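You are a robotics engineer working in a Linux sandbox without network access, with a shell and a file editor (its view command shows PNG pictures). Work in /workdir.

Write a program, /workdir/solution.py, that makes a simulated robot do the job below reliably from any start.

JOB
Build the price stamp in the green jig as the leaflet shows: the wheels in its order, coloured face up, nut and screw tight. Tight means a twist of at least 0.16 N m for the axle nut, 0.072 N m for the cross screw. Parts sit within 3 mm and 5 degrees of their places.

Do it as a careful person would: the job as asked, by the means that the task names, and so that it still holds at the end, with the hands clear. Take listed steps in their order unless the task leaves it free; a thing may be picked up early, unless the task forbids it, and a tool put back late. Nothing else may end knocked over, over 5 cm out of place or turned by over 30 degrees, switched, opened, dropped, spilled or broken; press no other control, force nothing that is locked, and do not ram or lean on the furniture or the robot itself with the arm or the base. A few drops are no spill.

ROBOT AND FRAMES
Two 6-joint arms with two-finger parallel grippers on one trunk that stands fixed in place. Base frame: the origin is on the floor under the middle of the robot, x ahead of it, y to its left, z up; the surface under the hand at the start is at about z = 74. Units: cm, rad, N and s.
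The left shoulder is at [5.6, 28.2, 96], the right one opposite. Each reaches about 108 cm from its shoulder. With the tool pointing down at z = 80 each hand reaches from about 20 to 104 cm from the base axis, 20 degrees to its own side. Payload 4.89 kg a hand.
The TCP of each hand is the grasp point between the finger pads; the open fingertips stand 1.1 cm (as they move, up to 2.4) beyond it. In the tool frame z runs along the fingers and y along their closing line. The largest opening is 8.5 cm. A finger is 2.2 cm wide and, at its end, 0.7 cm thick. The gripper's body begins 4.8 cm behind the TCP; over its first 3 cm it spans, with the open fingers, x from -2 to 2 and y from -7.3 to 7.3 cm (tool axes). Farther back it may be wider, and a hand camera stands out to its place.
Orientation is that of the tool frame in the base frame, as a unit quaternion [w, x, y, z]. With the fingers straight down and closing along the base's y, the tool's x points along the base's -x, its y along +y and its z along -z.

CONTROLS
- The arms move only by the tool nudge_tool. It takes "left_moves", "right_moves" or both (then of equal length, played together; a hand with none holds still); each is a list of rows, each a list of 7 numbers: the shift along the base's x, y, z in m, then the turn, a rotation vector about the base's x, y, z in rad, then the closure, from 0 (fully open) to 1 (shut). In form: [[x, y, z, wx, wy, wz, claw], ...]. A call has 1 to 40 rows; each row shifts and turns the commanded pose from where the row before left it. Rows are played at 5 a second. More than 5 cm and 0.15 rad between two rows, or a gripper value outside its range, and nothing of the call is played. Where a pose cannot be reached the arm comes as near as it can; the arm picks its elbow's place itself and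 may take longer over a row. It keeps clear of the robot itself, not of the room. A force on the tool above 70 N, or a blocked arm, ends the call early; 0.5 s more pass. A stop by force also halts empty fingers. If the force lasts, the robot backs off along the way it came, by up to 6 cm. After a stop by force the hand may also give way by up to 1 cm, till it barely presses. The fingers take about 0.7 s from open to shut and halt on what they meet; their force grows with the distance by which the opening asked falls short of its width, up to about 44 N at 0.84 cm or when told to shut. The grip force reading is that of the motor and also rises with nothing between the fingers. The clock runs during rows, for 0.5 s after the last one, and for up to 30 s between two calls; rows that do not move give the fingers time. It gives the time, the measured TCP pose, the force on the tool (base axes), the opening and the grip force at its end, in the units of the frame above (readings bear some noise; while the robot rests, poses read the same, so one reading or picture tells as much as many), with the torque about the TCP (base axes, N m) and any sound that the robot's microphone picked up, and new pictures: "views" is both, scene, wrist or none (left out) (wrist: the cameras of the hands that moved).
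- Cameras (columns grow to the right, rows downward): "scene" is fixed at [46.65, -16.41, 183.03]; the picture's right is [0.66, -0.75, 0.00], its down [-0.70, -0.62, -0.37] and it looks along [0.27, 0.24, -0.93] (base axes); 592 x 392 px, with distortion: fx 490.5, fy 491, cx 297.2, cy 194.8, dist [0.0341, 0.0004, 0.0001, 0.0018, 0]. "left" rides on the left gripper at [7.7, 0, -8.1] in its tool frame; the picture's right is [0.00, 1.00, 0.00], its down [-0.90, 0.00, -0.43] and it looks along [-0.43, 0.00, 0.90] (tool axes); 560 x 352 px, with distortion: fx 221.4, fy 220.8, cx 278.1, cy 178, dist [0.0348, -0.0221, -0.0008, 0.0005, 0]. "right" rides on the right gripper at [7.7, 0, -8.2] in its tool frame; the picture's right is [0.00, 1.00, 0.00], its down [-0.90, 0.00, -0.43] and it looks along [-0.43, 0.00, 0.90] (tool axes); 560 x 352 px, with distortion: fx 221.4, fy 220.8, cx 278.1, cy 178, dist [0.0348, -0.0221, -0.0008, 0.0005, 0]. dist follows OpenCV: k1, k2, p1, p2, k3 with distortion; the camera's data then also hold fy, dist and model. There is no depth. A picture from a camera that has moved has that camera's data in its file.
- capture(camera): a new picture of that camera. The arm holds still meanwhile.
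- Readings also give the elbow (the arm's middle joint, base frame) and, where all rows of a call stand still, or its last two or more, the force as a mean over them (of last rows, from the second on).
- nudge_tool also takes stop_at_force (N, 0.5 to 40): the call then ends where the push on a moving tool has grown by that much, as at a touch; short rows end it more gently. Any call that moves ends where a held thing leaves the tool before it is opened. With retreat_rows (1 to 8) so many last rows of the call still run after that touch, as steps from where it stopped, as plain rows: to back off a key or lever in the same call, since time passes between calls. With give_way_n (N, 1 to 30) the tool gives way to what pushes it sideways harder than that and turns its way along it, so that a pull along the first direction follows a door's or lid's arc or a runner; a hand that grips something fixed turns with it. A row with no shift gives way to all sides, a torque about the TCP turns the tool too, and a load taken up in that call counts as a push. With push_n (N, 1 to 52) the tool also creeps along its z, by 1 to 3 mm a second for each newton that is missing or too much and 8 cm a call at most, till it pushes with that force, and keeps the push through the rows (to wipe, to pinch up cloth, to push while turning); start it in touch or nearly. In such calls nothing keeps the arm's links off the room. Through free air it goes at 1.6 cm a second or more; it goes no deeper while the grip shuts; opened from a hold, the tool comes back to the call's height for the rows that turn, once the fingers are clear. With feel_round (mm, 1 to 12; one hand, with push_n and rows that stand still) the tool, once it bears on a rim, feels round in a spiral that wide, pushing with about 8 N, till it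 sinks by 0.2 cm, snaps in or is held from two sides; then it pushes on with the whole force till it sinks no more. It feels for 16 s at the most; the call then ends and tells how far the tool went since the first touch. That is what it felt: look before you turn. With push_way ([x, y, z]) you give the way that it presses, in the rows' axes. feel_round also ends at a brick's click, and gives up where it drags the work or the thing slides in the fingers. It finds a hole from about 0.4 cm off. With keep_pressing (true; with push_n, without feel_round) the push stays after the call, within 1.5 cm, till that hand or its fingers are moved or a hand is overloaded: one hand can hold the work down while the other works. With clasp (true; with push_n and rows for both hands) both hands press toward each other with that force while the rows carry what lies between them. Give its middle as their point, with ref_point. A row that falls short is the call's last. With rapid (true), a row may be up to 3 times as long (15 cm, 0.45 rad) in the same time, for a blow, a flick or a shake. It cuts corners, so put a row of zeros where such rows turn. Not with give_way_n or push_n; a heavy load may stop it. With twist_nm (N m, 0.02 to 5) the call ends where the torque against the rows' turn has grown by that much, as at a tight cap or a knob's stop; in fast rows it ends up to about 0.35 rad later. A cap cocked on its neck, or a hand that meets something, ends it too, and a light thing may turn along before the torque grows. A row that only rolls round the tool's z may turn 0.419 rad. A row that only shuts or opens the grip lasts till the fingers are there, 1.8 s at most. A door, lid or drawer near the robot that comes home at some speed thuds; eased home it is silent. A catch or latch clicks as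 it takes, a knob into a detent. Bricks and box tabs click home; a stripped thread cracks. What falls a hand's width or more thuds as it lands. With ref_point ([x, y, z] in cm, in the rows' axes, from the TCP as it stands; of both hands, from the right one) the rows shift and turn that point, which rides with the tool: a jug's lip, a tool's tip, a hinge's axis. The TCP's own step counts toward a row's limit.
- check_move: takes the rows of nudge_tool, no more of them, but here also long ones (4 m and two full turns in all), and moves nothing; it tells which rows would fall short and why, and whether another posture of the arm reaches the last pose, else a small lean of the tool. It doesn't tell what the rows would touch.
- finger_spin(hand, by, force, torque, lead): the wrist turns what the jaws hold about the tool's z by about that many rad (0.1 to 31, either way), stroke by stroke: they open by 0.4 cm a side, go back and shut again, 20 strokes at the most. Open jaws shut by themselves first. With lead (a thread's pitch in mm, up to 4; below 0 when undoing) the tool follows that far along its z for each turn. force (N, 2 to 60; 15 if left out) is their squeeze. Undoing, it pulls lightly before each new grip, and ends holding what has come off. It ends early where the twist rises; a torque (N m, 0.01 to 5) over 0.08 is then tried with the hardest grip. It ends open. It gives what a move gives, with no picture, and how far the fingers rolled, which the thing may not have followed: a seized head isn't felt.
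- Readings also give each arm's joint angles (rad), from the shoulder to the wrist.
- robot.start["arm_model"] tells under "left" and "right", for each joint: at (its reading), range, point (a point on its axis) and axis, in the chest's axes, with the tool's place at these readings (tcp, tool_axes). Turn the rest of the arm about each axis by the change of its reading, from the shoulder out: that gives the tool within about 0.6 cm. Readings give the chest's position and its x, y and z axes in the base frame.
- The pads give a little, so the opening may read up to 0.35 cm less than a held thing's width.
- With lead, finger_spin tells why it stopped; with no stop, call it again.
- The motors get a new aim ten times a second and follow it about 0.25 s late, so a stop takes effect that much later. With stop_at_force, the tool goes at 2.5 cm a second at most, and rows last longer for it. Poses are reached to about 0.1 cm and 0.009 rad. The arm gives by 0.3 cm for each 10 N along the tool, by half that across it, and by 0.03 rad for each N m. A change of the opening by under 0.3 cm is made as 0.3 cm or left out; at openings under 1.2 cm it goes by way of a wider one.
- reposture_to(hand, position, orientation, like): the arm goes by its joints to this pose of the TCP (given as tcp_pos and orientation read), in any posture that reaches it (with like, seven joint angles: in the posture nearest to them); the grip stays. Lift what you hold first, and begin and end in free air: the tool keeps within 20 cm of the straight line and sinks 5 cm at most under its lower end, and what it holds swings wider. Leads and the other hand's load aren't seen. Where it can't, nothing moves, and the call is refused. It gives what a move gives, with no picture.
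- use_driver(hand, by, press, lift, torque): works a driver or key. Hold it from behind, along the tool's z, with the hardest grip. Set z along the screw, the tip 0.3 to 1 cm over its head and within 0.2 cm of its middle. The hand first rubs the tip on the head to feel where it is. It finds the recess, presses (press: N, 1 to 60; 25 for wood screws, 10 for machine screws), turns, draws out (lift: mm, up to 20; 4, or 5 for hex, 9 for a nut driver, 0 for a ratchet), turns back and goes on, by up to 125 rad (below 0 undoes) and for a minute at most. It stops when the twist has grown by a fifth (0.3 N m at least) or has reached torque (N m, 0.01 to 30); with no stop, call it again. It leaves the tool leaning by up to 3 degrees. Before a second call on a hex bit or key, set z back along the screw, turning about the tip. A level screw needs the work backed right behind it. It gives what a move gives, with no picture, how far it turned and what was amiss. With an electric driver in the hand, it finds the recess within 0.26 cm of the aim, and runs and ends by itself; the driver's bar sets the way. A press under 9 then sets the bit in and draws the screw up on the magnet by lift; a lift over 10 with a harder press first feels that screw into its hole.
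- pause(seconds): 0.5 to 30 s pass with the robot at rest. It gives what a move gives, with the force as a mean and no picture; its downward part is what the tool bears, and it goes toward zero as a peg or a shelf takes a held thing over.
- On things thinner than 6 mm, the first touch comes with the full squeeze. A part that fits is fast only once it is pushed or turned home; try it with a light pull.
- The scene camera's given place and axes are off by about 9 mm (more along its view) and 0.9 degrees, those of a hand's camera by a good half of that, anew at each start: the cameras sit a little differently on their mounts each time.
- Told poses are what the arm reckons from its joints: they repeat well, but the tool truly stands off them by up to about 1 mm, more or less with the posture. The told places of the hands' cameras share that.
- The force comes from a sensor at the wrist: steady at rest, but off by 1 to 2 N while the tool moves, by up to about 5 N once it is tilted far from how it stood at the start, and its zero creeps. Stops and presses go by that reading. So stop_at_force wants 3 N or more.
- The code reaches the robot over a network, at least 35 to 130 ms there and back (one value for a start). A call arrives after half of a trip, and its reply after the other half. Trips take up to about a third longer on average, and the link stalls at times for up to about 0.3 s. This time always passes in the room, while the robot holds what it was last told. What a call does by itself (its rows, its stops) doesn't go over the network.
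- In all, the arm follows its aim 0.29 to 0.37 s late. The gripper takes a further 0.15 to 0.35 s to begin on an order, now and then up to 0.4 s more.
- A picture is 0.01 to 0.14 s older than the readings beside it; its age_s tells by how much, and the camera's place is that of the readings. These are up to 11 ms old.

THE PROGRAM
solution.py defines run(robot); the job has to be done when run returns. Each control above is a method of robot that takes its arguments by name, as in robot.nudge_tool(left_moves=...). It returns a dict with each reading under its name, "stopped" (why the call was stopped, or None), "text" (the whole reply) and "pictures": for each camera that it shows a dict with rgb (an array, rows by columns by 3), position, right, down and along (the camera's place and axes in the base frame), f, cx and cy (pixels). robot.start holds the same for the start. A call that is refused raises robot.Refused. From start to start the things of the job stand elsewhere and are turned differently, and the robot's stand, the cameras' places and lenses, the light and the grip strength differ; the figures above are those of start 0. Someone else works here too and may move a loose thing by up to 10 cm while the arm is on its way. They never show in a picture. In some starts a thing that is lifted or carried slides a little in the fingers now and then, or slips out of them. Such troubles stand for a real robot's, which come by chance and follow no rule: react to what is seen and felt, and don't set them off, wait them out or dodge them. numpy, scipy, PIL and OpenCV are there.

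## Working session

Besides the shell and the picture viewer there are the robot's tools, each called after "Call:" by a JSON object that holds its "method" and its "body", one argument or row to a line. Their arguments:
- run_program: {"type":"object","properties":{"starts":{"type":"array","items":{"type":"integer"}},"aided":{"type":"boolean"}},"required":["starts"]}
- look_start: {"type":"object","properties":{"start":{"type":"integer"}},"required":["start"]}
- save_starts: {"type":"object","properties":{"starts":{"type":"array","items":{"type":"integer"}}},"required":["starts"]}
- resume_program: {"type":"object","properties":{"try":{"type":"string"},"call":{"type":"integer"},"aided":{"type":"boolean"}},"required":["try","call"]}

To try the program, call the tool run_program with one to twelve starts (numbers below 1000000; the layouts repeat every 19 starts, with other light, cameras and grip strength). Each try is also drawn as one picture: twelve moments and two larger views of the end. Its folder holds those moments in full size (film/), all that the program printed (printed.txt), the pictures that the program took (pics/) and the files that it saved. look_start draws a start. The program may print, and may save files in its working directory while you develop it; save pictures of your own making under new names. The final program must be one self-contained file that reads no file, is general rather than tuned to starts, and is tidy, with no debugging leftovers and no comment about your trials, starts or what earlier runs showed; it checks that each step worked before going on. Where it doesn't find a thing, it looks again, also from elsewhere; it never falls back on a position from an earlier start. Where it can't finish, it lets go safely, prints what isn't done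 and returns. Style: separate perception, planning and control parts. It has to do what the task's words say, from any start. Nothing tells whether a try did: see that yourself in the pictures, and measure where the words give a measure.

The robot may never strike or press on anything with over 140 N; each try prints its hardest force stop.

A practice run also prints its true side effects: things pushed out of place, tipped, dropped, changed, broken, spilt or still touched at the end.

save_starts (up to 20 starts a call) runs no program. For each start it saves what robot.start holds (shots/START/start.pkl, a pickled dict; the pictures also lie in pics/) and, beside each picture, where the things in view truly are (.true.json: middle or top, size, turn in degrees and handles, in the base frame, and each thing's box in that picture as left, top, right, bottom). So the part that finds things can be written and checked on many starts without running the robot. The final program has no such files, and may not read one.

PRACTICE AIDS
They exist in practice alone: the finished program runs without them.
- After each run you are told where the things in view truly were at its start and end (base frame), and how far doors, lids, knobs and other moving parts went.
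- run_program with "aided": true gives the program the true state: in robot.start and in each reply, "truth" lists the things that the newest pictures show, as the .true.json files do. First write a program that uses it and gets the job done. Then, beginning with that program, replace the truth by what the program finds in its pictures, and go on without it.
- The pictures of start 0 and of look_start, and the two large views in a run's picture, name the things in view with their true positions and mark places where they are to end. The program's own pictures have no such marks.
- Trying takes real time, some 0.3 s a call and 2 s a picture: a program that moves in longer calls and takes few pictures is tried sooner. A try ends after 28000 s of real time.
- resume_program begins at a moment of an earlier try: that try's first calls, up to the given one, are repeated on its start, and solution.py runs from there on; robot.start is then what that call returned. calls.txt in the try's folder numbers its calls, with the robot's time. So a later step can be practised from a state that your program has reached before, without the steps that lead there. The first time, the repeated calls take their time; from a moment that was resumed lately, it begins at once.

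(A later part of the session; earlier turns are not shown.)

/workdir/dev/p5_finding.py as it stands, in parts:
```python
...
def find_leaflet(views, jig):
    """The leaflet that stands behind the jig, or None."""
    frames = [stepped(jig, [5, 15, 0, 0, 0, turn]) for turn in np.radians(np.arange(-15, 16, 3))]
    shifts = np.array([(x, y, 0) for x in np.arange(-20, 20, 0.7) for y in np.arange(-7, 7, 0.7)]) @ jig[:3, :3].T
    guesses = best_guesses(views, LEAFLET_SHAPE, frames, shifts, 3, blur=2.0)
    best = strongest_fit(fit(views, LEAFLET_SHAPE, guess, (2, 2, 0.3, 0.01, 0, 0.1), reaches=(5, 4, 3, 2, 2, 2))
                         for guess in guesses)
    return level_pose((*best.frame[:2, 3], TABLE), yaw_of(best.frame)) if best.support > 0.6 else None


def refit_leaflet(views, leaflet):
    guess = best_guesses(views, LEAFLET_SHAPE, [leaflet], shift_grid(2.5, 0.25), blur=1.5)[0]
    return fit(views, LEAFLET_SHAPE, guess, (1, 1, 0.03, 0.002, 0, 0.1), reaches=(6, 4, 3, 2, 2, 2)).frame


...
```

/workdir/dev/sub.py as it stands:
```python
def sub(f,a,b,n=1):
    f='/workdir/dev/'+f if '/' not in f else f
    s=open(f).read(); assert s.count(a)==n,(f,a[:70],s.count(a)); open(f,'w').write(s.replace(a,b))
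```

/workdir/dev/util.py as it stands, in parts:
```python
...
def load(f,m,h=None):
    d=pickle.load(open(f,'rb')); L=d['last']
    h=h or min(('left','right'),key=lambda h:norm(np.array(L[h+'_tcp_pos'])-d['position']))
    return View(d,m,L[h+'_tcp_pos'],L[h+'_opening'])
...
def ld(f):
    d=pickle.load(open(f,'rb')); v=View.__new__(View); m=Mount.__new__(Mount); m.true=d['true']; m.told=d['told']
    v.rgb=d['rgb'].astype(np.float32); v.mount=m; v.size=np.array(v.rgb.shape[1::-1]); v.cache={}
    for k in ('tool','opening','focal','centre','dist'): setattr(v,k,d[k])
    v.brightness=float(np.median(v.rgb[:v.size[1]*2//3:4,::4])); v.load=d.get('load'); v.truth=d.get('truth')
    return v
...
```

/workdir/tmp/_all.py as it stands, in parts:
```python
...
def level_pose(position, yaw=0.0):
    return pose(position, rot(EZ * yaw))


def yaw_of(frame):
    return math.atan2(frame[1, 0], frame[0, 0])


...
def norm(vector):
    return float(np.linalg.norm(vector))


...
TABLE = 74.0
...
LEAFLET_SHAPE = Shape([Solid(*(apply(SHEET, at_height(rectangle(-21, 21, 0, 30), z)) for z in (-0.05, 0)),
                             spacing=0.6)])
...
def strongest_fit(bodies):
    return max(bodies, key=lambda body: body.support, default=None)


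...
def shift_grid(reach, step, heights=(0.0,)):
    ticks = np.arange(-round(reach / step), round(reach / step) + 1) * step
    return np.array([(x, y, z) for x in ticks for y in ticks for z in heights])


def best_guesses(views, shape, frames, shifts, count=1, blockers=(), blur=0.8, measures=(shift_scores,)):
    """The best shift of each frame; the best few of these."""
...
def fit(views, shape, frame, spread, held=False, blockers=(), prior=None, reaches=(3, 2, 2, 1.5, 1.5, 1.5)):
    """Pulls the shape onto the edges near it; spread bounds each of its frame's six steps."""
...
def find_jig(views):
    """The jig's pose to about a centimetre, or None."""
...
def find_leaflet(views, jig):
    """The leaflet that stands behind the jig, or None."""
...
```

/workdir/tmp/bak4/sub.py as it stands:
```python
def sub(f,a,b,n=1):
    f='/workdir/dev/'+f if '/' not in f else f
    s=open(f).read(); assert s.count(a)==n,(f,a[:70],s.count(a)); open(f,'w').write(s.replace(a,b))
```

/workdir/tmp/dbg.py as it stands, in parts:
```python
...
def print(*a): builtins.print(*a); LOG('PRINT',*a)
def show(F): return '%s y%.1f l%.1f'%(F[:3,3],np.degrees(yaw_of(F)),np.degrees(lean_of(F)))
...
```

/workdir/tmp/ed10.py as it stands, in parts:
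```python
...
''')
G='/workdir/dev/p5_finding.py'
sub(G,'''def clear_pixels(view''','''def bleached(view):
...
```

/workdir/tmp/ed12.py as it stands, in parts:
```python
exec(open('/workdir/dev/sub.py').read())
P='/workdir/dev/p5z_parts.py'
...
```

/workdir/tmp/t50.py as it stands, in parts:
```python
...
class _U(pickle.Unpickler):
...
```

View /workdir/tmp/a.png

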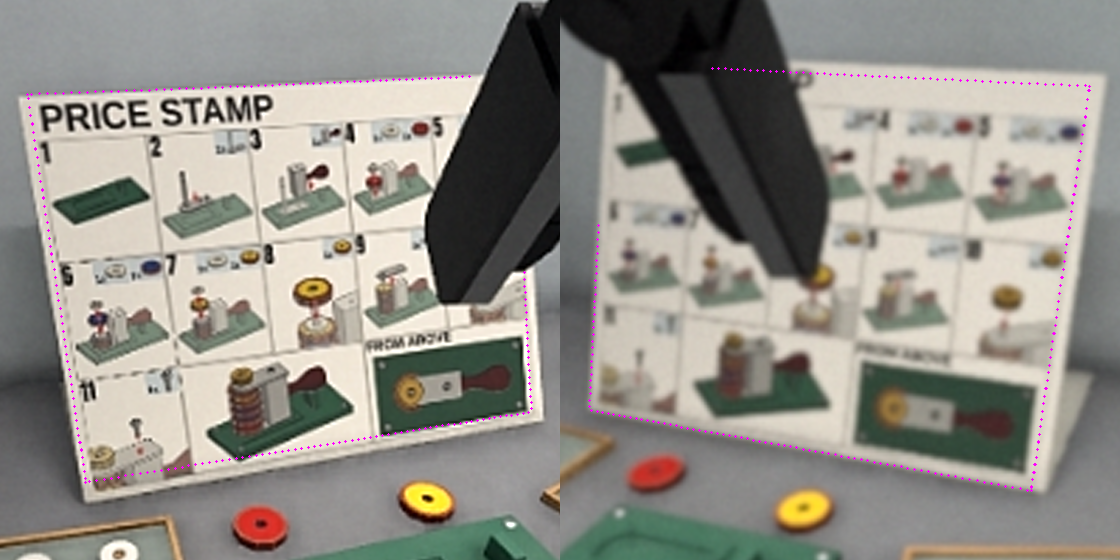

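```bash
cd /workdir; export OMP_NUM_THREADS=1 OPENBLAS_NUM_THREADS=1; python3 - <<'E'
exec(open('/workdir/dev/sub.py').read())
sub('p5_finding.py','''    guesses = best_guesses(views, LEAFLET_SHAPE, frames, shifts, 3, blur=2.0)
    best = strongest_fit(fit(views, LEAFLET_SHAPE, guess, (2, 2, 0.3, 0.01, 0, 0.1), reaches=(5, 4, 3, 2, 2, 2))
                         for guess in guesses)
    return level_pose((*best.frame[:2, 3], TABLE), yaw_of(best.frame)) if best.support > 0.6 else None
''','''    fits = [strongest_fit(fit([view], LEAFLET_SHAPE, guess, (2, 2, 0.3, 0.01, 0, 0.1), reaches=(5, 4, 3, 2, 2, 2))
                          for guess in best_guesses([view], LEAFLET_SHAPE, frames, shifts, 3, blur=2.0))
            for view in views]
    best = strongest_fit(fits)
    if best.support < 0.65:
        return None
    alike = [body.frame[:2, 3] for body in fits if body.support > 0.65 and norm((body.frame - best.frame)[:2, 3]) < 5]
    return level_pose((*np.mean(alike, 0), TABLE), yaw_of(best.frame))
''')
sub('p5_finding.py','shift_grid(2.5, 0.25), blur=1.5','shift_grid(3.5, 0.25), blur=1.5')
E
ls runs | awk -F_ '{print $1}' | sort | uniq -c | tail -12; sed -n 1,9p tmp/t50.py; ls runs/049_start14 | head -30
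```

```text
      4 038
      4 039
      4 040
     12 041
      1 042
     12 043
      1 044
     12 045
     12 046
     12 047
     12 048
     12 049
exec(open('/workdir/dev/util.py').read())
import re,collections
class Rec: pass
_G=globals()
class _U(pickle.Unpickler):
    def persistent_load(s,k): return None if k=='ROBOT' else WHEELS[k[1]] if isinstance(k,tuple) else _G[k]
    def find_class(s,m,n):
        return _G[n] if n in _G and isinstance(_G[n],type) and not m.startswith(('numpy','builtins','scipy')) else super().find_class(m,n)
out=collections.defaultdict(list)
calls.txt
ck0078.pkl
ck0110.pkl
ck0138.pkl
ck0154.pkl
ck0178.pkl
ck0255.pkl
film
film.png
log.txt
pics
printed.txt
solution.py
w0003.pkl
w0005.pkl
w0008.pkl
w0010.pkl
w0012.pkl
w0014.pkl
w0016.pkl
w0018.pkl
w0020.pkl
w0022.pkl
w0024.pkl
w0026.pkl
w0029.pkl
w0031.pkl
w0033.pkl
w0035.pkl
w0037.pkl
```

```bash
cd /workdir; export OMP_NUM_THREADS=1 OPENBLAS_NUM_THREADS=1; (sed -n 1,9p tmp/t50.py; cat <<'E'
import time
for run in sorted(glob.glob('/workdir/runs/04[579]_start*')):
    cks=sorted(glob.glob(run+'/ck*.pkl')); fs=sorted(glob.glob(run+'/w*.pkl'))[:4]
    if len(fs)<4: continue
    vs=[ld(f) for f in fs]
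    jig=find_jig(vs)
    if jig is None: print(run,'no jig'); continue
    t=time.time(); l=find_leaflet(vs[1::2],jig); t=time.time()-t
    try:
        b=_U(open(cks[0],'rb')).load(); ref=b.room.easels[0].frame
    except Exception as e: ref=None
    print(run[-12:], None if l is None else show(l), None if l is None or ref is None else ((l-ref)[:2,3], round(np.degrees(yaw_of(l)-yaw_of(ref)),1)), round(t,1), flush=True)
E
) > tmp/t100.py; python3 tmp/t100.py
```

```text
045_start100 [85.082 -1.693 74.   ] yaw -90.93 lean 0.00 (array([0.424, 0.017]), np.float64(-0.3)) 0.6
045_start101 [80.244 -1.61  74.   ] yaw -89.05 lean 0.00 (array([ 0.003, -0.24 ]), np.float64(0.1)) 0.5
045_start102 [89.272 -4.146 74.   ] yaw -91.04 lean 0.00 (array([-0.48 ,  0.096]), np.float64(-0.3)) 0.4
045_start103 [80.886 -1.271 74.   ] yaw -89.87 lean 0.00 (array([ 0.63 , -0.265]), np.float64(-0.1)) 0.5
045_start104 [88.873 -0.509 74.   ] yaw -89.53 lean 0.00 (array([-0.415,  0.462]), np.float64(0.4)) 0.4
045_start105 [77.31  20.188 74.   ] yaw -96.46 lean 0.00 (array([ 0.188, -0.098]), np.float64(-0.0)) 0.5
/045_start94 [89.077  0.656 74.   ] yaw -86.70 lean 0.00 (array([0.4  , 0.187]), np.float64(0.4)) 0.4
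/045_start95 [91.856 10.11  74.   ] yaw -87.49 lean 0.00 (array([-0.96 ,  0.183]), np.float64(0.7)) 0.5
/045_start96 [89.466  8.782 74.   ] yaw -90.48 lean 0.00 (array([ 0.199, -0.241]), np.float64(-0.5)) 0.6
/045_start97 [83.476  8.618 74.   ] yaw -86.13 lean 0.00 (array([-0.363, -0.145]), np.float64(-0.0)) 0.5
/045_start98 [86.076 -3.157 74.   ] yaw -89.66 lean 0.00 (array([0.633, 0.724]), np.float64(0.4)) 0.6
/045_start99 [89.757  2.764 74.   ] yaw -91.87 lean 0.00 (array([-0.348,  0.523]), np.float64(-1.0)) 0.6
s/047_start0 [92.91   9.943 74.   ] yaw -88.54 lean 0.00 (array([ 0.063, -0.006]), np.float64(-0.3)) 0.4
s/047_start1 [88.44  9.28 74.  ] yaw -90.28 lean 0.00 (array([-0.812,  0.24 ]), np.float64(-0.3)) 0.5
/047_start10 [77.165 19.56  74.   ] yaw -96.55 lean 0.00 (array([-0.008, -0.706]), np.float64(-0.3)) 0.4
/047_start11 [84.325 10.839 74.   ] yaw -90.78 lean 0.00 (array([-0.083, -0.509]), np.float64(-0.0)) 0.5
s/047_start2 [83.758  8.318 74.   ] yaw -86.24 lean 0.00 (array([-0.099, -0.486]), np.float64(-0.1)) 0.5
s/047_start3 [84.711 -3.974 74.   ] yaw -89.60 lean 0.00 (array([-0.722, -0.099]), np.float64(0.4)) 0.5
s/047_start4 [90.186  2.007 74.   ] yaw -91.19 lean 0.00 (array([-0.027, -0.161]), np.float64(-0.3)) 0.4
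s/047_start5 [84.51  -2.155 74.   ] yaw -91.11 lean 0.00 (array([-0.187, -0.38 ]), np.float64(-0.4)) 0.5
s/047_start6 [80.049 -1.235 74.   ] yaw -88.54 lean 0.00 (array([-0.16 ,  0.204]), np.float64(0.6)) 0.8
s/047_start7 [89.607 -3.907 74.   ] yaw -91.25 lean 0.00 (array([-0.156,  0.311]), np.float64(-0.4)) 0.5
s/047_start8 [81.134 -0.863 74.   ] yaw -89.70 lean 0.00 (array([0.887, 0.121]), np.float64(0.1)) 0.5
s/047_start9 [88.56  -1.607 74.   ] yaw -90.29 lean 0.00 (array([-0.674, -0.53 ]), np.float64(-0.3)) 0.6
s/049_start0 [92.959  9.961 74.   ] yaw -89.45 lean 0.00 (array([0.102, 0.003]), np.float64(-1.3)) 0.5
s/049_start1 [88.404  9.277 74.   ] yaw -90.24 lean 0.00 (array([-0.831,  0.242]), np.float64(-0.3)) 0.6
/049_start12 [95.178  2.808 74.   ] yaw -89.72 lean 0.00 (array([-0.512,  0.397]), np.float64(0.2)) 0.7
/049_start13 [79.251  3.271 74.   ] yaw -89.73 lean 0.00 None 0.6
/049_start14 [93.385 -7.909 74.   ] yaw -90.54 lean 0.00 (array([ 0.455, -0.118]), np.float64(-0.2)) 0.5
/049_start15 [88.673  5.55  74.   ] yaw -89.91 lean 0.00 (array([0.095, 0.31 ]), np.float64(-0.6)) 0.7
/049_start16 [89.958  3.946 74.   ] yaw -90.01 lean 0.00 (array([ 0.641, -0.009]), np.float64(-0.1)) 0.7
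/049_start17 [84.699 -5.203 74.   ] yaw -87.84 lean 0.00 (array([ 0.032, -0.218]), np.float64(0.1)) 0.7
/049_start18 [88.218  0.388 74.   ] yaw -85.98 lean 0.00 (array([-0.429, -0.026]), np.float64(1.1)) 0.7
s/049_start2 [83.753  8.329 74.   ] yaw -86.28 lean 0.00 (array([-0.128, -0.479]), np.float64(-0.2)) 0.7
s/049_start3 [84.702 -3.972 74.   ] yaw -89.53 lean 0.00 (array([-0.709, -0.085]), np.float64(0.4)) 0.6
s/049_start4 [90.21   2.008 74.   ] yaw -91.17 lean 0.00 (array([-0.013, -0.165]), np.float64(-0.4)) 0.7
```

```bash
cd /workdir; for s in 14 15 3 12 4 18; do echo "== $s"; grep -v "^ *$" runs/049_start$s/log.txt | tail -22 | cut -c1-200 | uniq -f1 | head -14; done
```

```text
== 14
   814 #334  seen red wheel 2 [77.72  8.32 75.9 ] y-5.8 l89.7 z [0.12 0.99 0.01] s0.70 [328, 330, 332, 334] | true type wheel [77.8, 8.7, 76.0] y-7.0 l90
   814 #334 PRINT red wheel: it lies where no hand can take it; trying again
   825 #338  seen red wheel 2 [77.7   8.31 75.88] y-5.8 l89.6 z [0.13 0.99 0.01] s0.72 [336, 338] | true type wheel [77.8, 8.7, 76.0] y-7.0 l90
   835 #342  seen red wheel 2 [77.71  8.31 75.88] y-4.9 l89.4 z [0.12 0.99 0.01] s0.74 [336, 338, 340, 342] | true type wheel [77.8, 8.7, 76.0] y-7.0 l90
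   835 #342 PRINT red wheel: it lies where no hand can take it; trying again
   846 #346  seen red wheel 2 [77.71  8.3  75.94] y-4.2 l89.6 z [0.13 0.99 0.01] s0.70 [344, 346] | true type wheel [77.8, 8.7, 76.0] y-7.0 l90
   856 #350  seen red wheel 2 [77.72  8.31 75.94] y3.5 l89.4 z [0.12 0.99 0.01] s0.67 [344, 346, 348, 350] | true type wheel [77.8, 8.7, 76.0] y-7.0 l90
   856 #350 PRINT red wheel: it lies where no hand can take it; trying again
   868 #354  seen red wheel 2 [77.71  8.3  75.97] y-7.4 l90.2 z [ 0.12  0.99 -0.  ] s0.71 [352, 354] | true type wheel [77.8, 8.7, 76.0] y-7.0 l90
   878 #358  seen red wheel 2 [77.7   8.31 75.94] y-5.9 l89.8 z [0.12 0.99 0.  ] s0.70 [352, 354, 356, 358] | true type wheel [77.8, 8.7, 76.0] y-7.0 l90
   878 #358 PRINT red wheel: it lies where no hand can take it; trying again
   889 #362  seen red wheel 2 [77.72  8.29 75.9 ] y-6.1 l89.7 z [0.12 0.99 0.01] s0.71 [360, 362] | true type wheel [77.8, 8.7, 76.0] y-7.0 l90
   899 #366  seen red wheel 2 [77.73  8.29 75.94] y-5.3 l89.8 z [0.12 0.99 0.  ] s0.70 [360, 362, 364, 366] | true type wheel [77.8, 8.7, 76.0] y-7.0 l90
   899 #366 PRINT red wheel: it lies where no hand can take it; trying again
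== 15
  1812 #864   again [-0.04  0.02  0.01] s0.85
  1814 #865     lower touch [69.72 13.61 77.58] over last 0.97 op 3.6
  1826 #872  seen spacer 1 [68.92 13.03 74.37] y-156.0 l25.8 z [0.37 0.23 0.9 ] s0.72 [870, 872] | true spacer [69.0, 13.1, 74.7] y141.0 l23
  1826 #872  grasp left [69.8  13.6  76.55] h25 t26 w 2.55 direct leeway -0.36 977 2.5s
  1842 #880   again [-0.03 -0.01  0.01] s0.84
  1844 #881     lower touch [69.76 13.66 77.7 ] over last 1.15 op 3.64
  1857 #888  seen spacer 1 [68.9  13.04 74.41] y-134.2 l22.6 z [0.33 0.2  0.92] s0.75 [886, 888] | true spacer [69.0, 13.1, 74.7] y141.0 l23
  1857 #888  grasp left [69.7  13.52 76.64] h-60 t23 w 2.55 direct leeway -0.34 995 2.7s
  1875 #896   again [ 0.01 -0.01 -0.  ] s0.88
  1878 #897     lower touch [69.71 13.53 77.01] over last 0.37 op 3.56
  1889 #904  seen spacer 1 [68.88 13.06 74.46] y-119.8 l25.4 z [0.37 0.22 0.9 ] s0.73 [902, 904] | true spacer [69.0, 13.1, 74.7] y141.0 l23
  1889 #904 PRINT spacer: it lies where no hand can take it; trying again
  1898 #908  seen spacer 1 [68.91 13.07 74.43] y-102.7 l25.9 z [0.37 0.23 0.9 ] s0.70 [906, 908] | true spacer [69.0, 13.1, 74.7] y141.0 l23
  1898 #908  grasp left [69.81 13.62 76.6 ] h29 t26 w 2.55 direct leeway -0.36 994 2.2s
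== 3
   830 #355  seen red wheel 2 [83.81  6.27 75.84] y-177.5 l90.2 z [-0.  1. -0.] s0.55 [353, 355] | true type wheel [83.8, 6.7, 76.0] y1.0 l90
   841 #359  seen red wheel 2 [83.83  6.27 75.9 ] y-176.3 l90.2 z [-0.  1. -0.] s0.51 [353, 355, 357, 359] | true type wheel [83.8, 6.7, 76.0] y1.0 l90
   841 #359  leads red wheel Wheel 1 [] 0s
   850 #363  leads red wheel Wheel 2 [([69.0, 5.0], 0.0)] 1s
   850 #363  leads red wheel Upset 2 [([84.0, 7.0], 0.55), ([84.0, 6.0], 0.07), ([68.0, 5.0], 0.04), ([69.0, 5.0], 0.02)] 25s
   882 #367  seen red wheel 2 [83.76  6.3  75.91] y-177.7 l90.2 z [ 0.  1. -0.] s0.55 [365, 367] | true type wheel [83.8, 6.7, 76.0] y1.0 l90
   894 #372  seen red wheel 2 [83.79  6.29 75.89] y-178.4 l90.2 z [-0.  1. -0.] s0.59 [365, 367, 370, 372] | true type wheel [83.8, 6.7, 76.0] y1.0 l90
   894 #372 PRINT red wheel: it lies where no hand can take it; trying again
   904 #376  seen red wheel 2 [83.8   6.26 75.81] y179.3 l90.0 z [0.01 1.   0.  ] s0.57 [374, 376] | true type wheel [83.8, 6.7, 76.0] y1.0 l90
   915 #381  seen red wheel 2 [83.81  6.27 75.91] y-179.4 l90.0 z [-0.  1. -0.] s0.60 [374, 376, 379, 381] | true type wheel [83.8, 6.7, 76.0] y1.0 l90
   915 #381 PRINT red wheel: it lies where no hand can take it; trying again
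   925 #385  seen red wheel 2 [83.78  6.27 75.87] y174.0 l89.7 z [0.01 1.   0.01] s0.53 [383, 385] | true type wheel [83.8, 6.7, 76.0] y1.0 l90
   935 #390  seen red wheel 2 [83.8   6.27 75.91] y-178.5 l90.1 z [-0.  1. -0.] s0.60 [383, 385, 388, 390] | true type wheel [83.8, 6.7, 76.0] y1.0 l90
   935 #390 PRINT red wheel: it lies where no hand can take it; trying again
== 12
   716 #308  seen axle plate 2 [84.18  4.66 76.51] y-126.5 l104.7 z [ 0.76 -0.6  -0.25] s0.73 [302, 304, 306, 308] | true axle plate [86.1, 0.2, 75.7] y-126.0 l105
   716 #308 PRINT axle plate: it lies where no hand can take it; trying again
   728 #312  seen axle plate 2 [84.18  4.67 76.46] y-126.4 l105.0 z [ 0.76 -0.6  -0.26] s0.64 [310, 312] | true axle plate [86.1, 0.2, 75.7] y-126.0 l105
   739 #316  seen axle plate 2 [84.18  4.68 76.52] y-126.6 l104.9 z [ 0.76 -0.6  -0.26] s0.71 [310, 312, 314, 316] | true axle plate [86.1, 0.2, 75.7] y-126.0 l105
   739 #316 PRINT axle plate: it lies where no hand can take it; trying again
   751 #320  seen axle plate 2 [84.17  4.65 76.52] y-126.4 l105.0 z [ 0.76 -0.6  -0.26] s0.64 [318, 320] | true axle plate [86.1, 0.2, 75.7] y-126.0 l105
   762 #324  seen axle plate 2 [84.17  4.65 76.51] y-126.5 l104.8 z [ 0.76 -0.6  -0.25] s0.72 [318, 320, 322, 324] | true axle plate [86.1, 0.2, 75.7] y-126.0 l105
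   762 #324 PRINT axle plate: it lies where no hand can take it; trying again
   774 #328  seen axle plate 2 [84.19  4.66 76.46] y-126.4 l104.8 z [ 0.76 -0.6  -0.26] s0.65 [326, 328] | true axle plate [86.1, 0.2, 75.7] y-126.0 l105
   784 #332  seen axle plate 2 [84.18  4.67 76.5 ] y-126.5 l104.6 z [ 0.76 -0.6  -0.25] s0.74 [326, 328, 330, 332] | true axle plate [86.1, 0.2, 75.7] y-126.0 l105
   784 #332 PRINT axle plate: it lies where no hand can take it; trying again
   797 #336  seen axle plate 2 [84.17  4.67 76.48] y-126.4 l104.8 z [ 0.76 -0.6  -0.26] s0.65 [334, 336] | true axle plate [86.1, 0.2, 75.7] y-126.0 l105
   807 #340  seen axle plate 2 [84.16  4.67 76.51] y-126.4 l104.8 z [ 0.76 -0.6  -0.25] s0.74 [334, 336, 338, 340] | true axle plate [86.1, 0.2, 75.7] y-126.0 l105
   807 #340 PRINT axle plate: it lies where no hand can take it; trying again
== 4
   929 #382  seen axle plate 2 [ 78.53 -35.86  75.78] y-0.1 l99.4 z [-0.   -0.99 -0.16] s0.26 [380, 382] | true handle block [88.6, -41.4, 76.5] y-157.0 l18
   929 #382  leads axle plate Plate 1 [([67.0, -24.0], 0.29), ([81.0, -59.0], 0.29), ([81.0, -59.0], 0.28), ([65.0, -31.0], 0.21)] 0s
   960 #407 survey (99, (-7, 6)) [384, 386, 388, 390, 392, 394, 397, 399, 401, 403, 405, 407]
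   960 #407  leads axle plate Plate 12 [([68.0, -17.0], 0.41), ([64.0, -14.0], 0.36), ([72.0, 8.0], 0.32), ([74.0, 11.0], 0.3)] 7s
   976 #412  seen axle plate 2 [ 67.34 -18.72  75.22] y90.2 l0.0 z [-0. -0.  1.] s0.33 [410, 412] | true cover plate [67.3, -16.0, 75.5] y-90.0 l0
   976 #412  leads axle plate Plate 1 [([67.0, -16.0], 0.55), ([64.0, -14.0], 0.36), ([85.0, -4.0], 0.34), ([67.0, -16.0], 0.33)] 0s
   985 #416  seen axle plate 2 [ 64.28 -16.12  74.5 ] y89.2 l0.0 z [-0. -0.  1.] s0.30 [414, 416] | true cover plate [67.3, -16.0, 75.5] y-90.0 l0
   985 #416  leads axle plate Plate 1 [([67.0, -16.0], 0.45), ([65.0, -14.0], 0.42), ([86.0, -3.0], 0.32), ([68.0, -16.0], 0.28)] 0s
   985 #416  leads axle plate Upset 12 [([77.0, 13.0], 0.37), ([72.0, -15.0], 0.35), ([68.0, 13.0], 0.34), ([67.0, -15.0], 0.33)] 72s
  1023 #421  seen axle plate 2 [74.72 17.76 75.01] y0.2 l92.2 z [ 0.   -1.   -0.04] s0.29 [419, 421] | true spacer [81.4, 21.8, 75.5] y-90.0 l0
  1023 #421  leads axle plate Plate 1 [([85.0, -4.0], 0.28), ([87.0, -4.0], 0.26), ([64.0, 22.0], 0.21), ([64.0, 22.0], 0.17)] 1s
  1035 #426  seen axle plate 2 [ 68.99 -11.02  74.5 ] y-0.3 l0.0 z [-0.  0.  1.] s0.19 [424, 426] | true cover plate [67.3, -16.0, 75.5] y-90.0 l0
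  1035 #426  leads axle plate Plate 1 [([67.0, -16.0], 0.54), ([67.0, -16.0], 0.42), ([64.0, -15.0], 0.32), ([64.0, -15.0], 0.2)] 0s
  1045 #431  seen axle plate 2 [69.9  17.21 75.9 ] y-179.8 l99.1 z [ 0.   -0.99 -0.16] s0.31 [429, 431] | true type wheel [56.4, 2.5, 74.4] y-20.0 l0
== 18
  2899 #1309  seen axle nut 2 [64.64 -2.87 74.  ] y26.2 l0.0 z [-0. -0.  1.] s0.48 [1307, 1309] | true type wheel [64.9, -2.7, 74.4] y-151.0 l0
  2907 #1313  seen axle nut 2 [63.89 15.1  74.  ] y59.5 l0.0 z [0. 0. 1.] s0.49 [1311, 1313] | true type wheel [64.1, 15.3, 74.4] y67.0 l0
  2907 #1313  leads axle nut Disc 1 [([63.0, 15.0], 0.56), ([64.0, -2.0], 0.38)] 0s
  2916 #1317  seen axle nut 2 [63.73 15.26 74.5 ] y45.6 l0.0 z [-0.  0.  1.] s0.44 [1315, 1317] | true type wheel [64.1, 15.3, 74.4] y67.0 l0
  2916 #1317  leads axle nut Upset 2 [([88.0, 8.0], 0.83), ([65.0, -2.0], 0.48), ([64.0, 15.0], 0.43), ([64.0, 14.0], 0.39)] 18s
  2942 #1321  seen axle nut 2 [88.76  8.04 74.77] y169.9 l54.3 z [-0.81 -0.09  0.58] s0.82 [1319, 1321] | true axle nut [87.8, 8.0, 75.5] y163.0 l126
  2942 #1321  seen axle nut 2 [88.75  8.05 74.78] y155.8 l54.2 z [-0.81 -0.09  0.58] s0.80 [1319, 1321] | true axle nut [87.8, 8.0, 75.5] y163.0 l126
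  2942 #1321 PRINT axle nut: it lies where no hand can take it; trying again
  2953 #1325  leads axle nut Disc 2 [([65.0, -3.0], 0.54), ([64.0, 15.0], 0.47), ([77.0, 8.0], 0.0)] 1s
  2960 #1329  seen axle nut 2 [64.56 -2.59 74.5 ] y6.1 l0.0 z [-0.  0.  1.] s0.52 [1327, 1329] | true type wheel [64.9, -2.7, 74.4] y-151.0 l0
  2960 #1329  leads axle nut Disc 1 [([63.0, 13.0], 0.52), ([63.0, -3.0], 0.5)] 0s
  2969 #1333  seen axle nut 2 [63.74 13.04 75.15] y99.7 l79.4 z [-0.02  0.98  0.18] s0.43 [1331, 1333] | true type wheel [64.1, 15.3, 74.4] y67.0 l0
  2977 #1337  seen axle nut 2 [63.88 15.08 74.  ] y23.1 l0.0 z [-0.  0.  1.] s0.49 [1335, 1337] | true type wheel [64.1, 15.3, 74.4] y67.0 l0
  2977 #1337  leads axle nut Disc 1 [([63.0, 15.0], 0.59), ([64.0, -2.0], 0.38)] 0s
```

```bash
cd /workdir; cat tmp/t97.py | sed -n 10,60p; cat tmp/dbg.py; for s in 14 15 3 12 4 18; do echo "== $s" $(ls runs/049_start$s/ck*|xargs -n1 basename); grep -B2 -m1 "no hand can" runs/049_start$s/log.txt | cut -c1-200; done
```

```text
def rimshare(views,frame,bl):
    out=[]
    for v in views:
        ring=np.vstack([at_height(circle(1.9),z) for z in (0.05,0.45,0.85)])
        pts=apply(frame,ring); eye=apply(inverse(frame),v.eye)
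        vis=~WHEEL_SHAPE.hides(eye,ring*(1.1,1.1,1)+(ring[:,2:]-0.45)*EZ*0.3)
        rgb,_=colours_at([v],pts[vis],bl)
        out.append((round(mean_or_zero(tinted(rgb,'red')),2),round(mean_or_zero(tinted(rgb,'maroon')),2),len(rgb)))
    rgb,_=colours_at(views,apply(frame,at_height(circle(1.9),0.45)),bl)
    return out,round(mean_or_zero(tinted(rgb,'maroon')),2)
for S,ns,tint,p in ((4,(839,841),'blue',(75.6,16.1)),(6,(959,961),'blue',(50.2,-6.7)),(5,(270,272),'red',(59.2,4.1)),(4,(180,182),'red',(85.8,6.7)),(4,(180,182),'red',(73.8,6.3)),(5,(576,578),'blue',(70,5)),(6,(180,182),'red',(59.8,4.9)),(4,(184,186),'red',(71.2,4.5))):
    run='/workdir/runs/047_start%d'%S
    ck=[f for f in sorted(glob.glob(run+'/ck*.pkl')) if int(f[-8:-4])<=ns[0]][-1]
    b=_U(open(ck,'rb')).load(); bl=b.room.blockers()
    vs=[ld(run+'/w%04d.pkl'%k) for k in ns]; k=WHEELS[tint].upset
    x=k.examine(vs,pose((*p,TABLE)),bl); k.tint='maroon'
    print(S,ns,x.middle,show(x.frame),'%.2f'%x.support,rimshare(vs,x.frame,bl),[round(float(k.tinge(v,np.array([*p,TABLE]))),2) for v in vs])


# ---- dev logging (not part of the final program)
import pickle, time, builtins, traceback
np.set_printoptions(precision=2,suppress=True,linewidth=200)
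_log=open('log.txt','w'); _S={'t':0,'truth':{},'n':0,'views':[]}
def LOG(*a): builtins.print('%6.0f #%d'%(_S['t'],_S['n']),*a,file=_log,flush=True)
def print(*a): builtins.print(*a); LOG('PRINT',*a)
def show(F): return '%s y%.1f l%.1f'%(F[:3,3],np.degrees(yaw_of(F)),np.degrees(lean_of(F)))
def showt(T): h,s=split_axes(T[:3,:3]); return '%s h%.0f t%.0f'%(T[:3,3],np.degrees(h),np.degrees(norm(s)))
class Rec:
    def __init__(s,robot): s.r=robot; s.start=robot.start; s.Refused=robot.Refused
    def __getattr__(s,k):
        def f(**kw):
            r=getattr(s.r,k)(**kw); _S['n']+=1; _S['t']=r.get('t',_S['t'])
            st=r.get('stopped')
            if st and 'changed by as much' not in st: LOG('   STOP',k,st[:150])
            for line in r.get('text','').split('\n'):
                if any(w in line.lower() for w in ('sound','heard','thud','click','crack','short')): LOG('   TEXT',line[:200])
            if k=='finger_spin':
                h=kw['hand']; LOG('   spin',r.get('fingers rolled'),r.get('strokes'),r[h+'_tcp_pos'],r[h+'_wrist_force'],r[h+'_torque'],'op',r[h+'_opening'])
            if k=='use_driver':
                h=kw['hand']; LOG('   driver',r[h+'_tcp_pos'],r[h+'_wrist_force'],r[h+'_torque'],'op',r[h+'_opening'],' / '.join(l for l in r['text'].split('\n') if not l.startswith(('left_','right_','chest','t:','left joints','right joints'))))
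            _S.setdefault('tz',[]).append((r.get('left_torque') or [0]*3)[2])
            if r.get('truth'): _S['truth']=r['truth']
            return r
        return f
def wrapm(owner,name,after=None,before=None):
    old=getattr(owner,name) if not isinstance(owner,dict) else owner[name]
    static=not isinstance(owner,dict) and isinstance(owner.__dict__[name],staticmethod)
    def new(*a,**k):
        if before: before(*a,**k)
        t0=time.process_time()
        r=old(*a,**k)
        _S['dt']=time.process_time()-t0
        if after: after(r,*a,**k)
        return r
    if isinstance(owner,dict): owner[name]=new
    else: setattr(owner,name,staticmethod(new) if static else new)
def near_truth(p):
    if not _S['truth']: return ''
    t=min(_S['truth'],key=lambda t:norm(np.array(t['centre'])-p)); return '| true %s %s y%s l%s'%(t['name'],t['centre'],t['yaw'],t['tilt'])
def _look(v,arm):
    v.hand=arm.hand; v.n=_S['n']
    pickle.dump(dict(rgb=np.clip(v.rgb,0,255).astype(np.uint8),tool=v.tool,opening=v.opening,focal=v.focal,centre=v.centre,dist=v.dist,true=v.mount.true,told=v.mount.told,load=arm.load and arm.load.frame,truth=_S['truth']),open('w%04d.pkl'%v.n,'wb'))
_G=globals()
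wrapm(Arm,'look',_look)
wrapm(Arm,'take',None,lambda a,p,s,f:LOG('  at',showt(a.tool)))
wrapm(Arm,'grip',lambda r,a,o:o==0 and LOG('  shut',a.hand,a.opening,'gf',a.reading('gripper_force')))
wrapm(Arm,'lower',lambda r,a,b,w:LOG('    lower','touch' if r else 'free',a.tool[:3,3],'over last %.2f'%(a.tool[2,3]-w[-1]) if w else '','op',a.opening))
wrapm(Scout,'get_bearings',lambda r,s:LOG('jig',show(s.room.jig.frame),'%.2f'%s.room.jig.support,'easel',show(s.room.easels[0].frame),'walls',[round(o,1) for n,o in s.room.walls]))
wrapm(Scout,'read_leaflet',lambda r,s:LOG('order',r))
wrapm(Scout,'survey',lambda r,s,*a:LOG('survey',a,[v.n for v in s.survey_views]))
wrapm(_G,"best_fit",lambda r,ks,vs,*a:LOG(" seen",ks[0].name,len(ks),show(r.frame),"z",r.frame[:3,2],"s%.2f"%r.support,[v.n for v in vs],near_truth(r.middle)))
wrapm(_G,'fit',lambda r,vs,sh,f,sp,**k:sp[:3]==(.1,.1,.02) and LOG('  again',(r.frame-f)[:3,3],'s%.2f'%r.support) or sp[:3]==(.3,.3,.01) and LOG('  stamp',(r.frame-f)[:3,3],'s%.2f'%r.support))
wrapm(_G,'refit_placed',lambda r,vs,p,rise,b:p.shape is COVER_SHAPE and not rise and LOG('  cover',show(r.frame),'s%.2f'%r.support,near_truth(r.middle)))
wrapm(Scout,'check',lambda r,s,p,*a:LOG('  check',show(r[0].frame),'off',offset_between(p.frame,r[0].frame)[:3],'s%.2f'%r[0].support,[v.n for v in r[1]],near_truth(r[0].middle)))
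wrapm(_G,'candidates',lambda r,k,vs,*a,**kw:LOG(' leads',k.name,type(k).__name__,len(vs),[(np.round(b.middle[:2]).tolist(),round(float(b.support),2)) for b in r[:4]],'%.0fs'%_S['dt']))
wrapm(_G,'plan_grasp',lambda g,room,arms,step,plate,part,cl,tc:LOG(' grasp',g.arm.hand,showt(g.tool),'w',g.pinch.width,'direct' if g.direct else 'STAGE','leeway %.2f'%Rig(g.arm,g.pinch.opening).leeway(g.tool,np.vstack([room.points(part),cl])),len(cl),'%.1fs'%_S['dt']))
wrapm(_G,'plan_laying',lambda r,*a:LOG(' lay at',showt(r),'%.1fs'%_S['dt']))
wrapm(_G,'refit_held',lambda r,v,l:LOG('  held',v.n,(r.frame-l.frame)[:3,3],np.degrees(rotvec(r.frame[:3,:3]@l.frame[:3,:3].T)),'s%.2f'%r.support))
wrapm(Builder,'aim',lambda r,b,step,arm:LOG('  goal',showt(r),'seat',show(r@arm.load.frame)))
wrapm(Builder,'nest',lambda r,a,g:LOG('  nest %.2f'%r,a.reading('wrist_force')))
_named={id(v):k for k,v in list(_G.items()) if isinstance(v,(Shape,Kind,Pinch,type)) and not k.startswith('_') and getattr(v,'__module__',None)==Shape.__module__}
_named.update({id(v):('W',k) for k,v in WHEELS.items()})
class _P(pickle.Pickler):
    def persistent_id(s,o): return 'ROBOT' if isinstance(o,Rec) else _named.get(id(o))
class _U(pickle.Unpickler):
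    def persistent_load(s,k): return s.robot if k=='ROBOT' else WHEELS[k[1]] if isinstance(k,tuple) else _G[k]
def _step(b,step,m):
    LOG('STEP',step.kind.name,'' if m else 'aside')
    if m:
        vs=b.scout.survey_views; keep=[(v.rgb,v.cache) for v in vs]; replies=[a.reply for a in b.arms]
        for v in vs: v.rgb=np.clip(v.rgb,0,255).astype(np.uint8); v.cache={}
        for a in b.arms: a.reply={k:x for k,x in a.reply.items() if k.startswith(a.hand)}
        with open('ck%04d.pkl'%_S['n'],'wb') as f: _P(f).dump(b)
        for v,(rgb,c) in zip(vs,keep): v.rgb=rgb; v.cache=c
        for a,r in zip(b.arms,replies): a.reply=r
def restore(robot,path):
    with open(path,'rb') as f: u=_U(f); u.robot=robot; b=u.load()
    for v in b.scout.survey_views: v.rgb=v.rgb.astype(np.float32)
    fresh=assembly_steps(['red','blue','blue','yellow','yellow']); b.steps=fresh[-len(b.steps)-(b.steps[-1].kind is not SCREWDRIVER):]; b.__dict__.setdefault('first_places',{}); b.__dict__.setdefault('unchecked',None); b.__dict__.setdefault('missed',None); b.__dict__.setdefault('screw_tight',False); b.scout.__dict__.setdefault('falls',{})
    _S['n']=int(path[-8:-4]); return b
wrapm(Builder,'persist',None,_step)
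_run=run
wrapm(Builder,'left_to_do',lambda r,b:LOG(traceback.format_exc()))
def run(robot):
    try:
        if 'RESUME' in _G:
            b=restore(Rec(robot),RESUME)
            try: b.assemble(); print('built')
            except (Setback,Impasse) as e: print('Stopped',e)
            b.stand_back()
        else: _run(Rec(robot))
    except Exception: LOG(traceback.format_exc()); raise
== 14 ck0078.pkl ck0110.pkl ck0138.pkl ck0154.pkl ck0178.pkl ck0255.pkl
   678 #282  seen red wheel 2 [77.73  8.32 75.94] y-5.5 l89.8 z [0.12 0.99 0.  ] s0.71 [280, 282] | true type wheel [77.8, 8.7, 76.0] y-7.0 l90
   688 #286  seen red wheel 2 [77.73  8.32 75.88] y-4.9 l89.5 z [0.12 0.99 0.01] s0.71 [280, 282, 284, 286] | true type wheel [77.8, 8.7, 76.0] y-7.0 l90
   688 #286 PRINT red wheel: it lies where no hand can take it; trying again
== 15 ck0078.pkl ck0108.pkl ck0139.pkl ck0157.pkl ck0243.pkl ck0280.pkl ck0346.pkl ck0364.pkl ck0387.pkl ck0423.pkl ck0437.pkl ck0496.pkl ck0625.pkl ck0667.pkl ck0688.pkl ck0711.pkl
  1093 #525  seen blue wheel 2 [73.7  14.37 75.88] y-11.9 l89.9 z [0.23 0.97 0.  ] s0.55 [523, 525] | true type wheel [73.8, 14.8, 76.0] y167.0 l90
  1102 #529  seen blue wheel 2 [73.65 14.39 75.91] y-14.1 l90.1 z [ 0.24  0.97 -0.  ] s0.73 [523, 525, 527, 529] | true type wheel [73.8, 14.8, 76.0] y167.0 l90
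  1102 #529 PRINT blue wheel: it lies where no hand can take it; trying again
== 3 ck0078.pkl ck0110.pkl ck0138.pkl ck0154.pkl ck0233.pkl ck0252.pkl
   576 #262  seen red wheel 2 [83.8   6.26 75.86] y178.1 l89.9 z [0.01 1.   0.  ] s0.56 [260, 262] | true type wheel [83.8, 6.7, 76.0] y1.0 l90
   588 #267  seen red wheel 2 [83.78  6.26 75.92] y-179.5 l90.0 z [-0.  1. -0.] s0.61 [260, 262, 265, 267] | true type wheel [83.8, 6.7, 76.0] y1.0 l90
   588 #267 PRINT red wheel: it lies where no hand can take it; trying again
== 12 ck0078.pkl ck0116.pkl ck0210.pkl ck0233.pkl
   550 #248  seen axle plate 2 [84.18  4.64 76.53] y-126.4 l104.9 z [ 0.76 -0.6  -0.26] s0.64 [246, 248] | true axle plate [86.1, 0.2, 75.7] y-126.0 l105
   560 #252  seen axle plate 2 [84.18  4.65 76.52] y-126.5 l104.9 z [ 0.76 -0.6  -0.26] s0.74 [246, 248, 250, 252] | true axle plate [86.1, 0.2, 75.7] y-126.0 l105
   560 #252 PRINT axle plate: it lies where no hand can take it; trying again
== 4 ck0078.pkl ck0095.pkl ck0185.pkl ck0208.pkl
   509 #229  seen axle plate 2 [87.91 -2.6  75.54] y-169.2 l98.1 z [ 0.19 -0.97 -0.14] s0.52 [227, 229] | true axle plate [86.4, -7.1, 75.0] y-169.0 l98
   523 #234  seen axle plate 2 [87.92 -2.61 75.54] y-169.3 l98.0 z [ 0.18 -0.97 -0.14] s0.55 [227, 229, 232, 234] | true axle plate [86.4, -7.1, 75.0] y-169.0 l98
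   523 #234 PRINT axle plate: it lies where no hand can take it; trying again
== 18 ck0098.pkl ck0128.pkl ck0156.pkl ck0173.pkl ck0216.pkl ck0259.pkl ck0281.pkl ck0452.pkl ck0469.pkl ck0610.pkl
  1380 #647  seen axle nut 2 [87.19  7.82 76.32] y-22.2 l167.3 z [ 0.2   0.09 -0.98] s0.55 [645, 647] | true axle nut [87.8, 8.0, 75.5] y163.0 l126
  1389 #652  seen axle nut 2 [88.62  8.45 74.57] y-21.6 l47.2 z [-0.62 -0.39  0.68] s0.65 [645, 647, 649, 652] | true axle nut [87.8, 8.0, 75.5] y163.0 l126
  1389 #652 PRINT axle nut: it lies where no hand can take it; trying again
```

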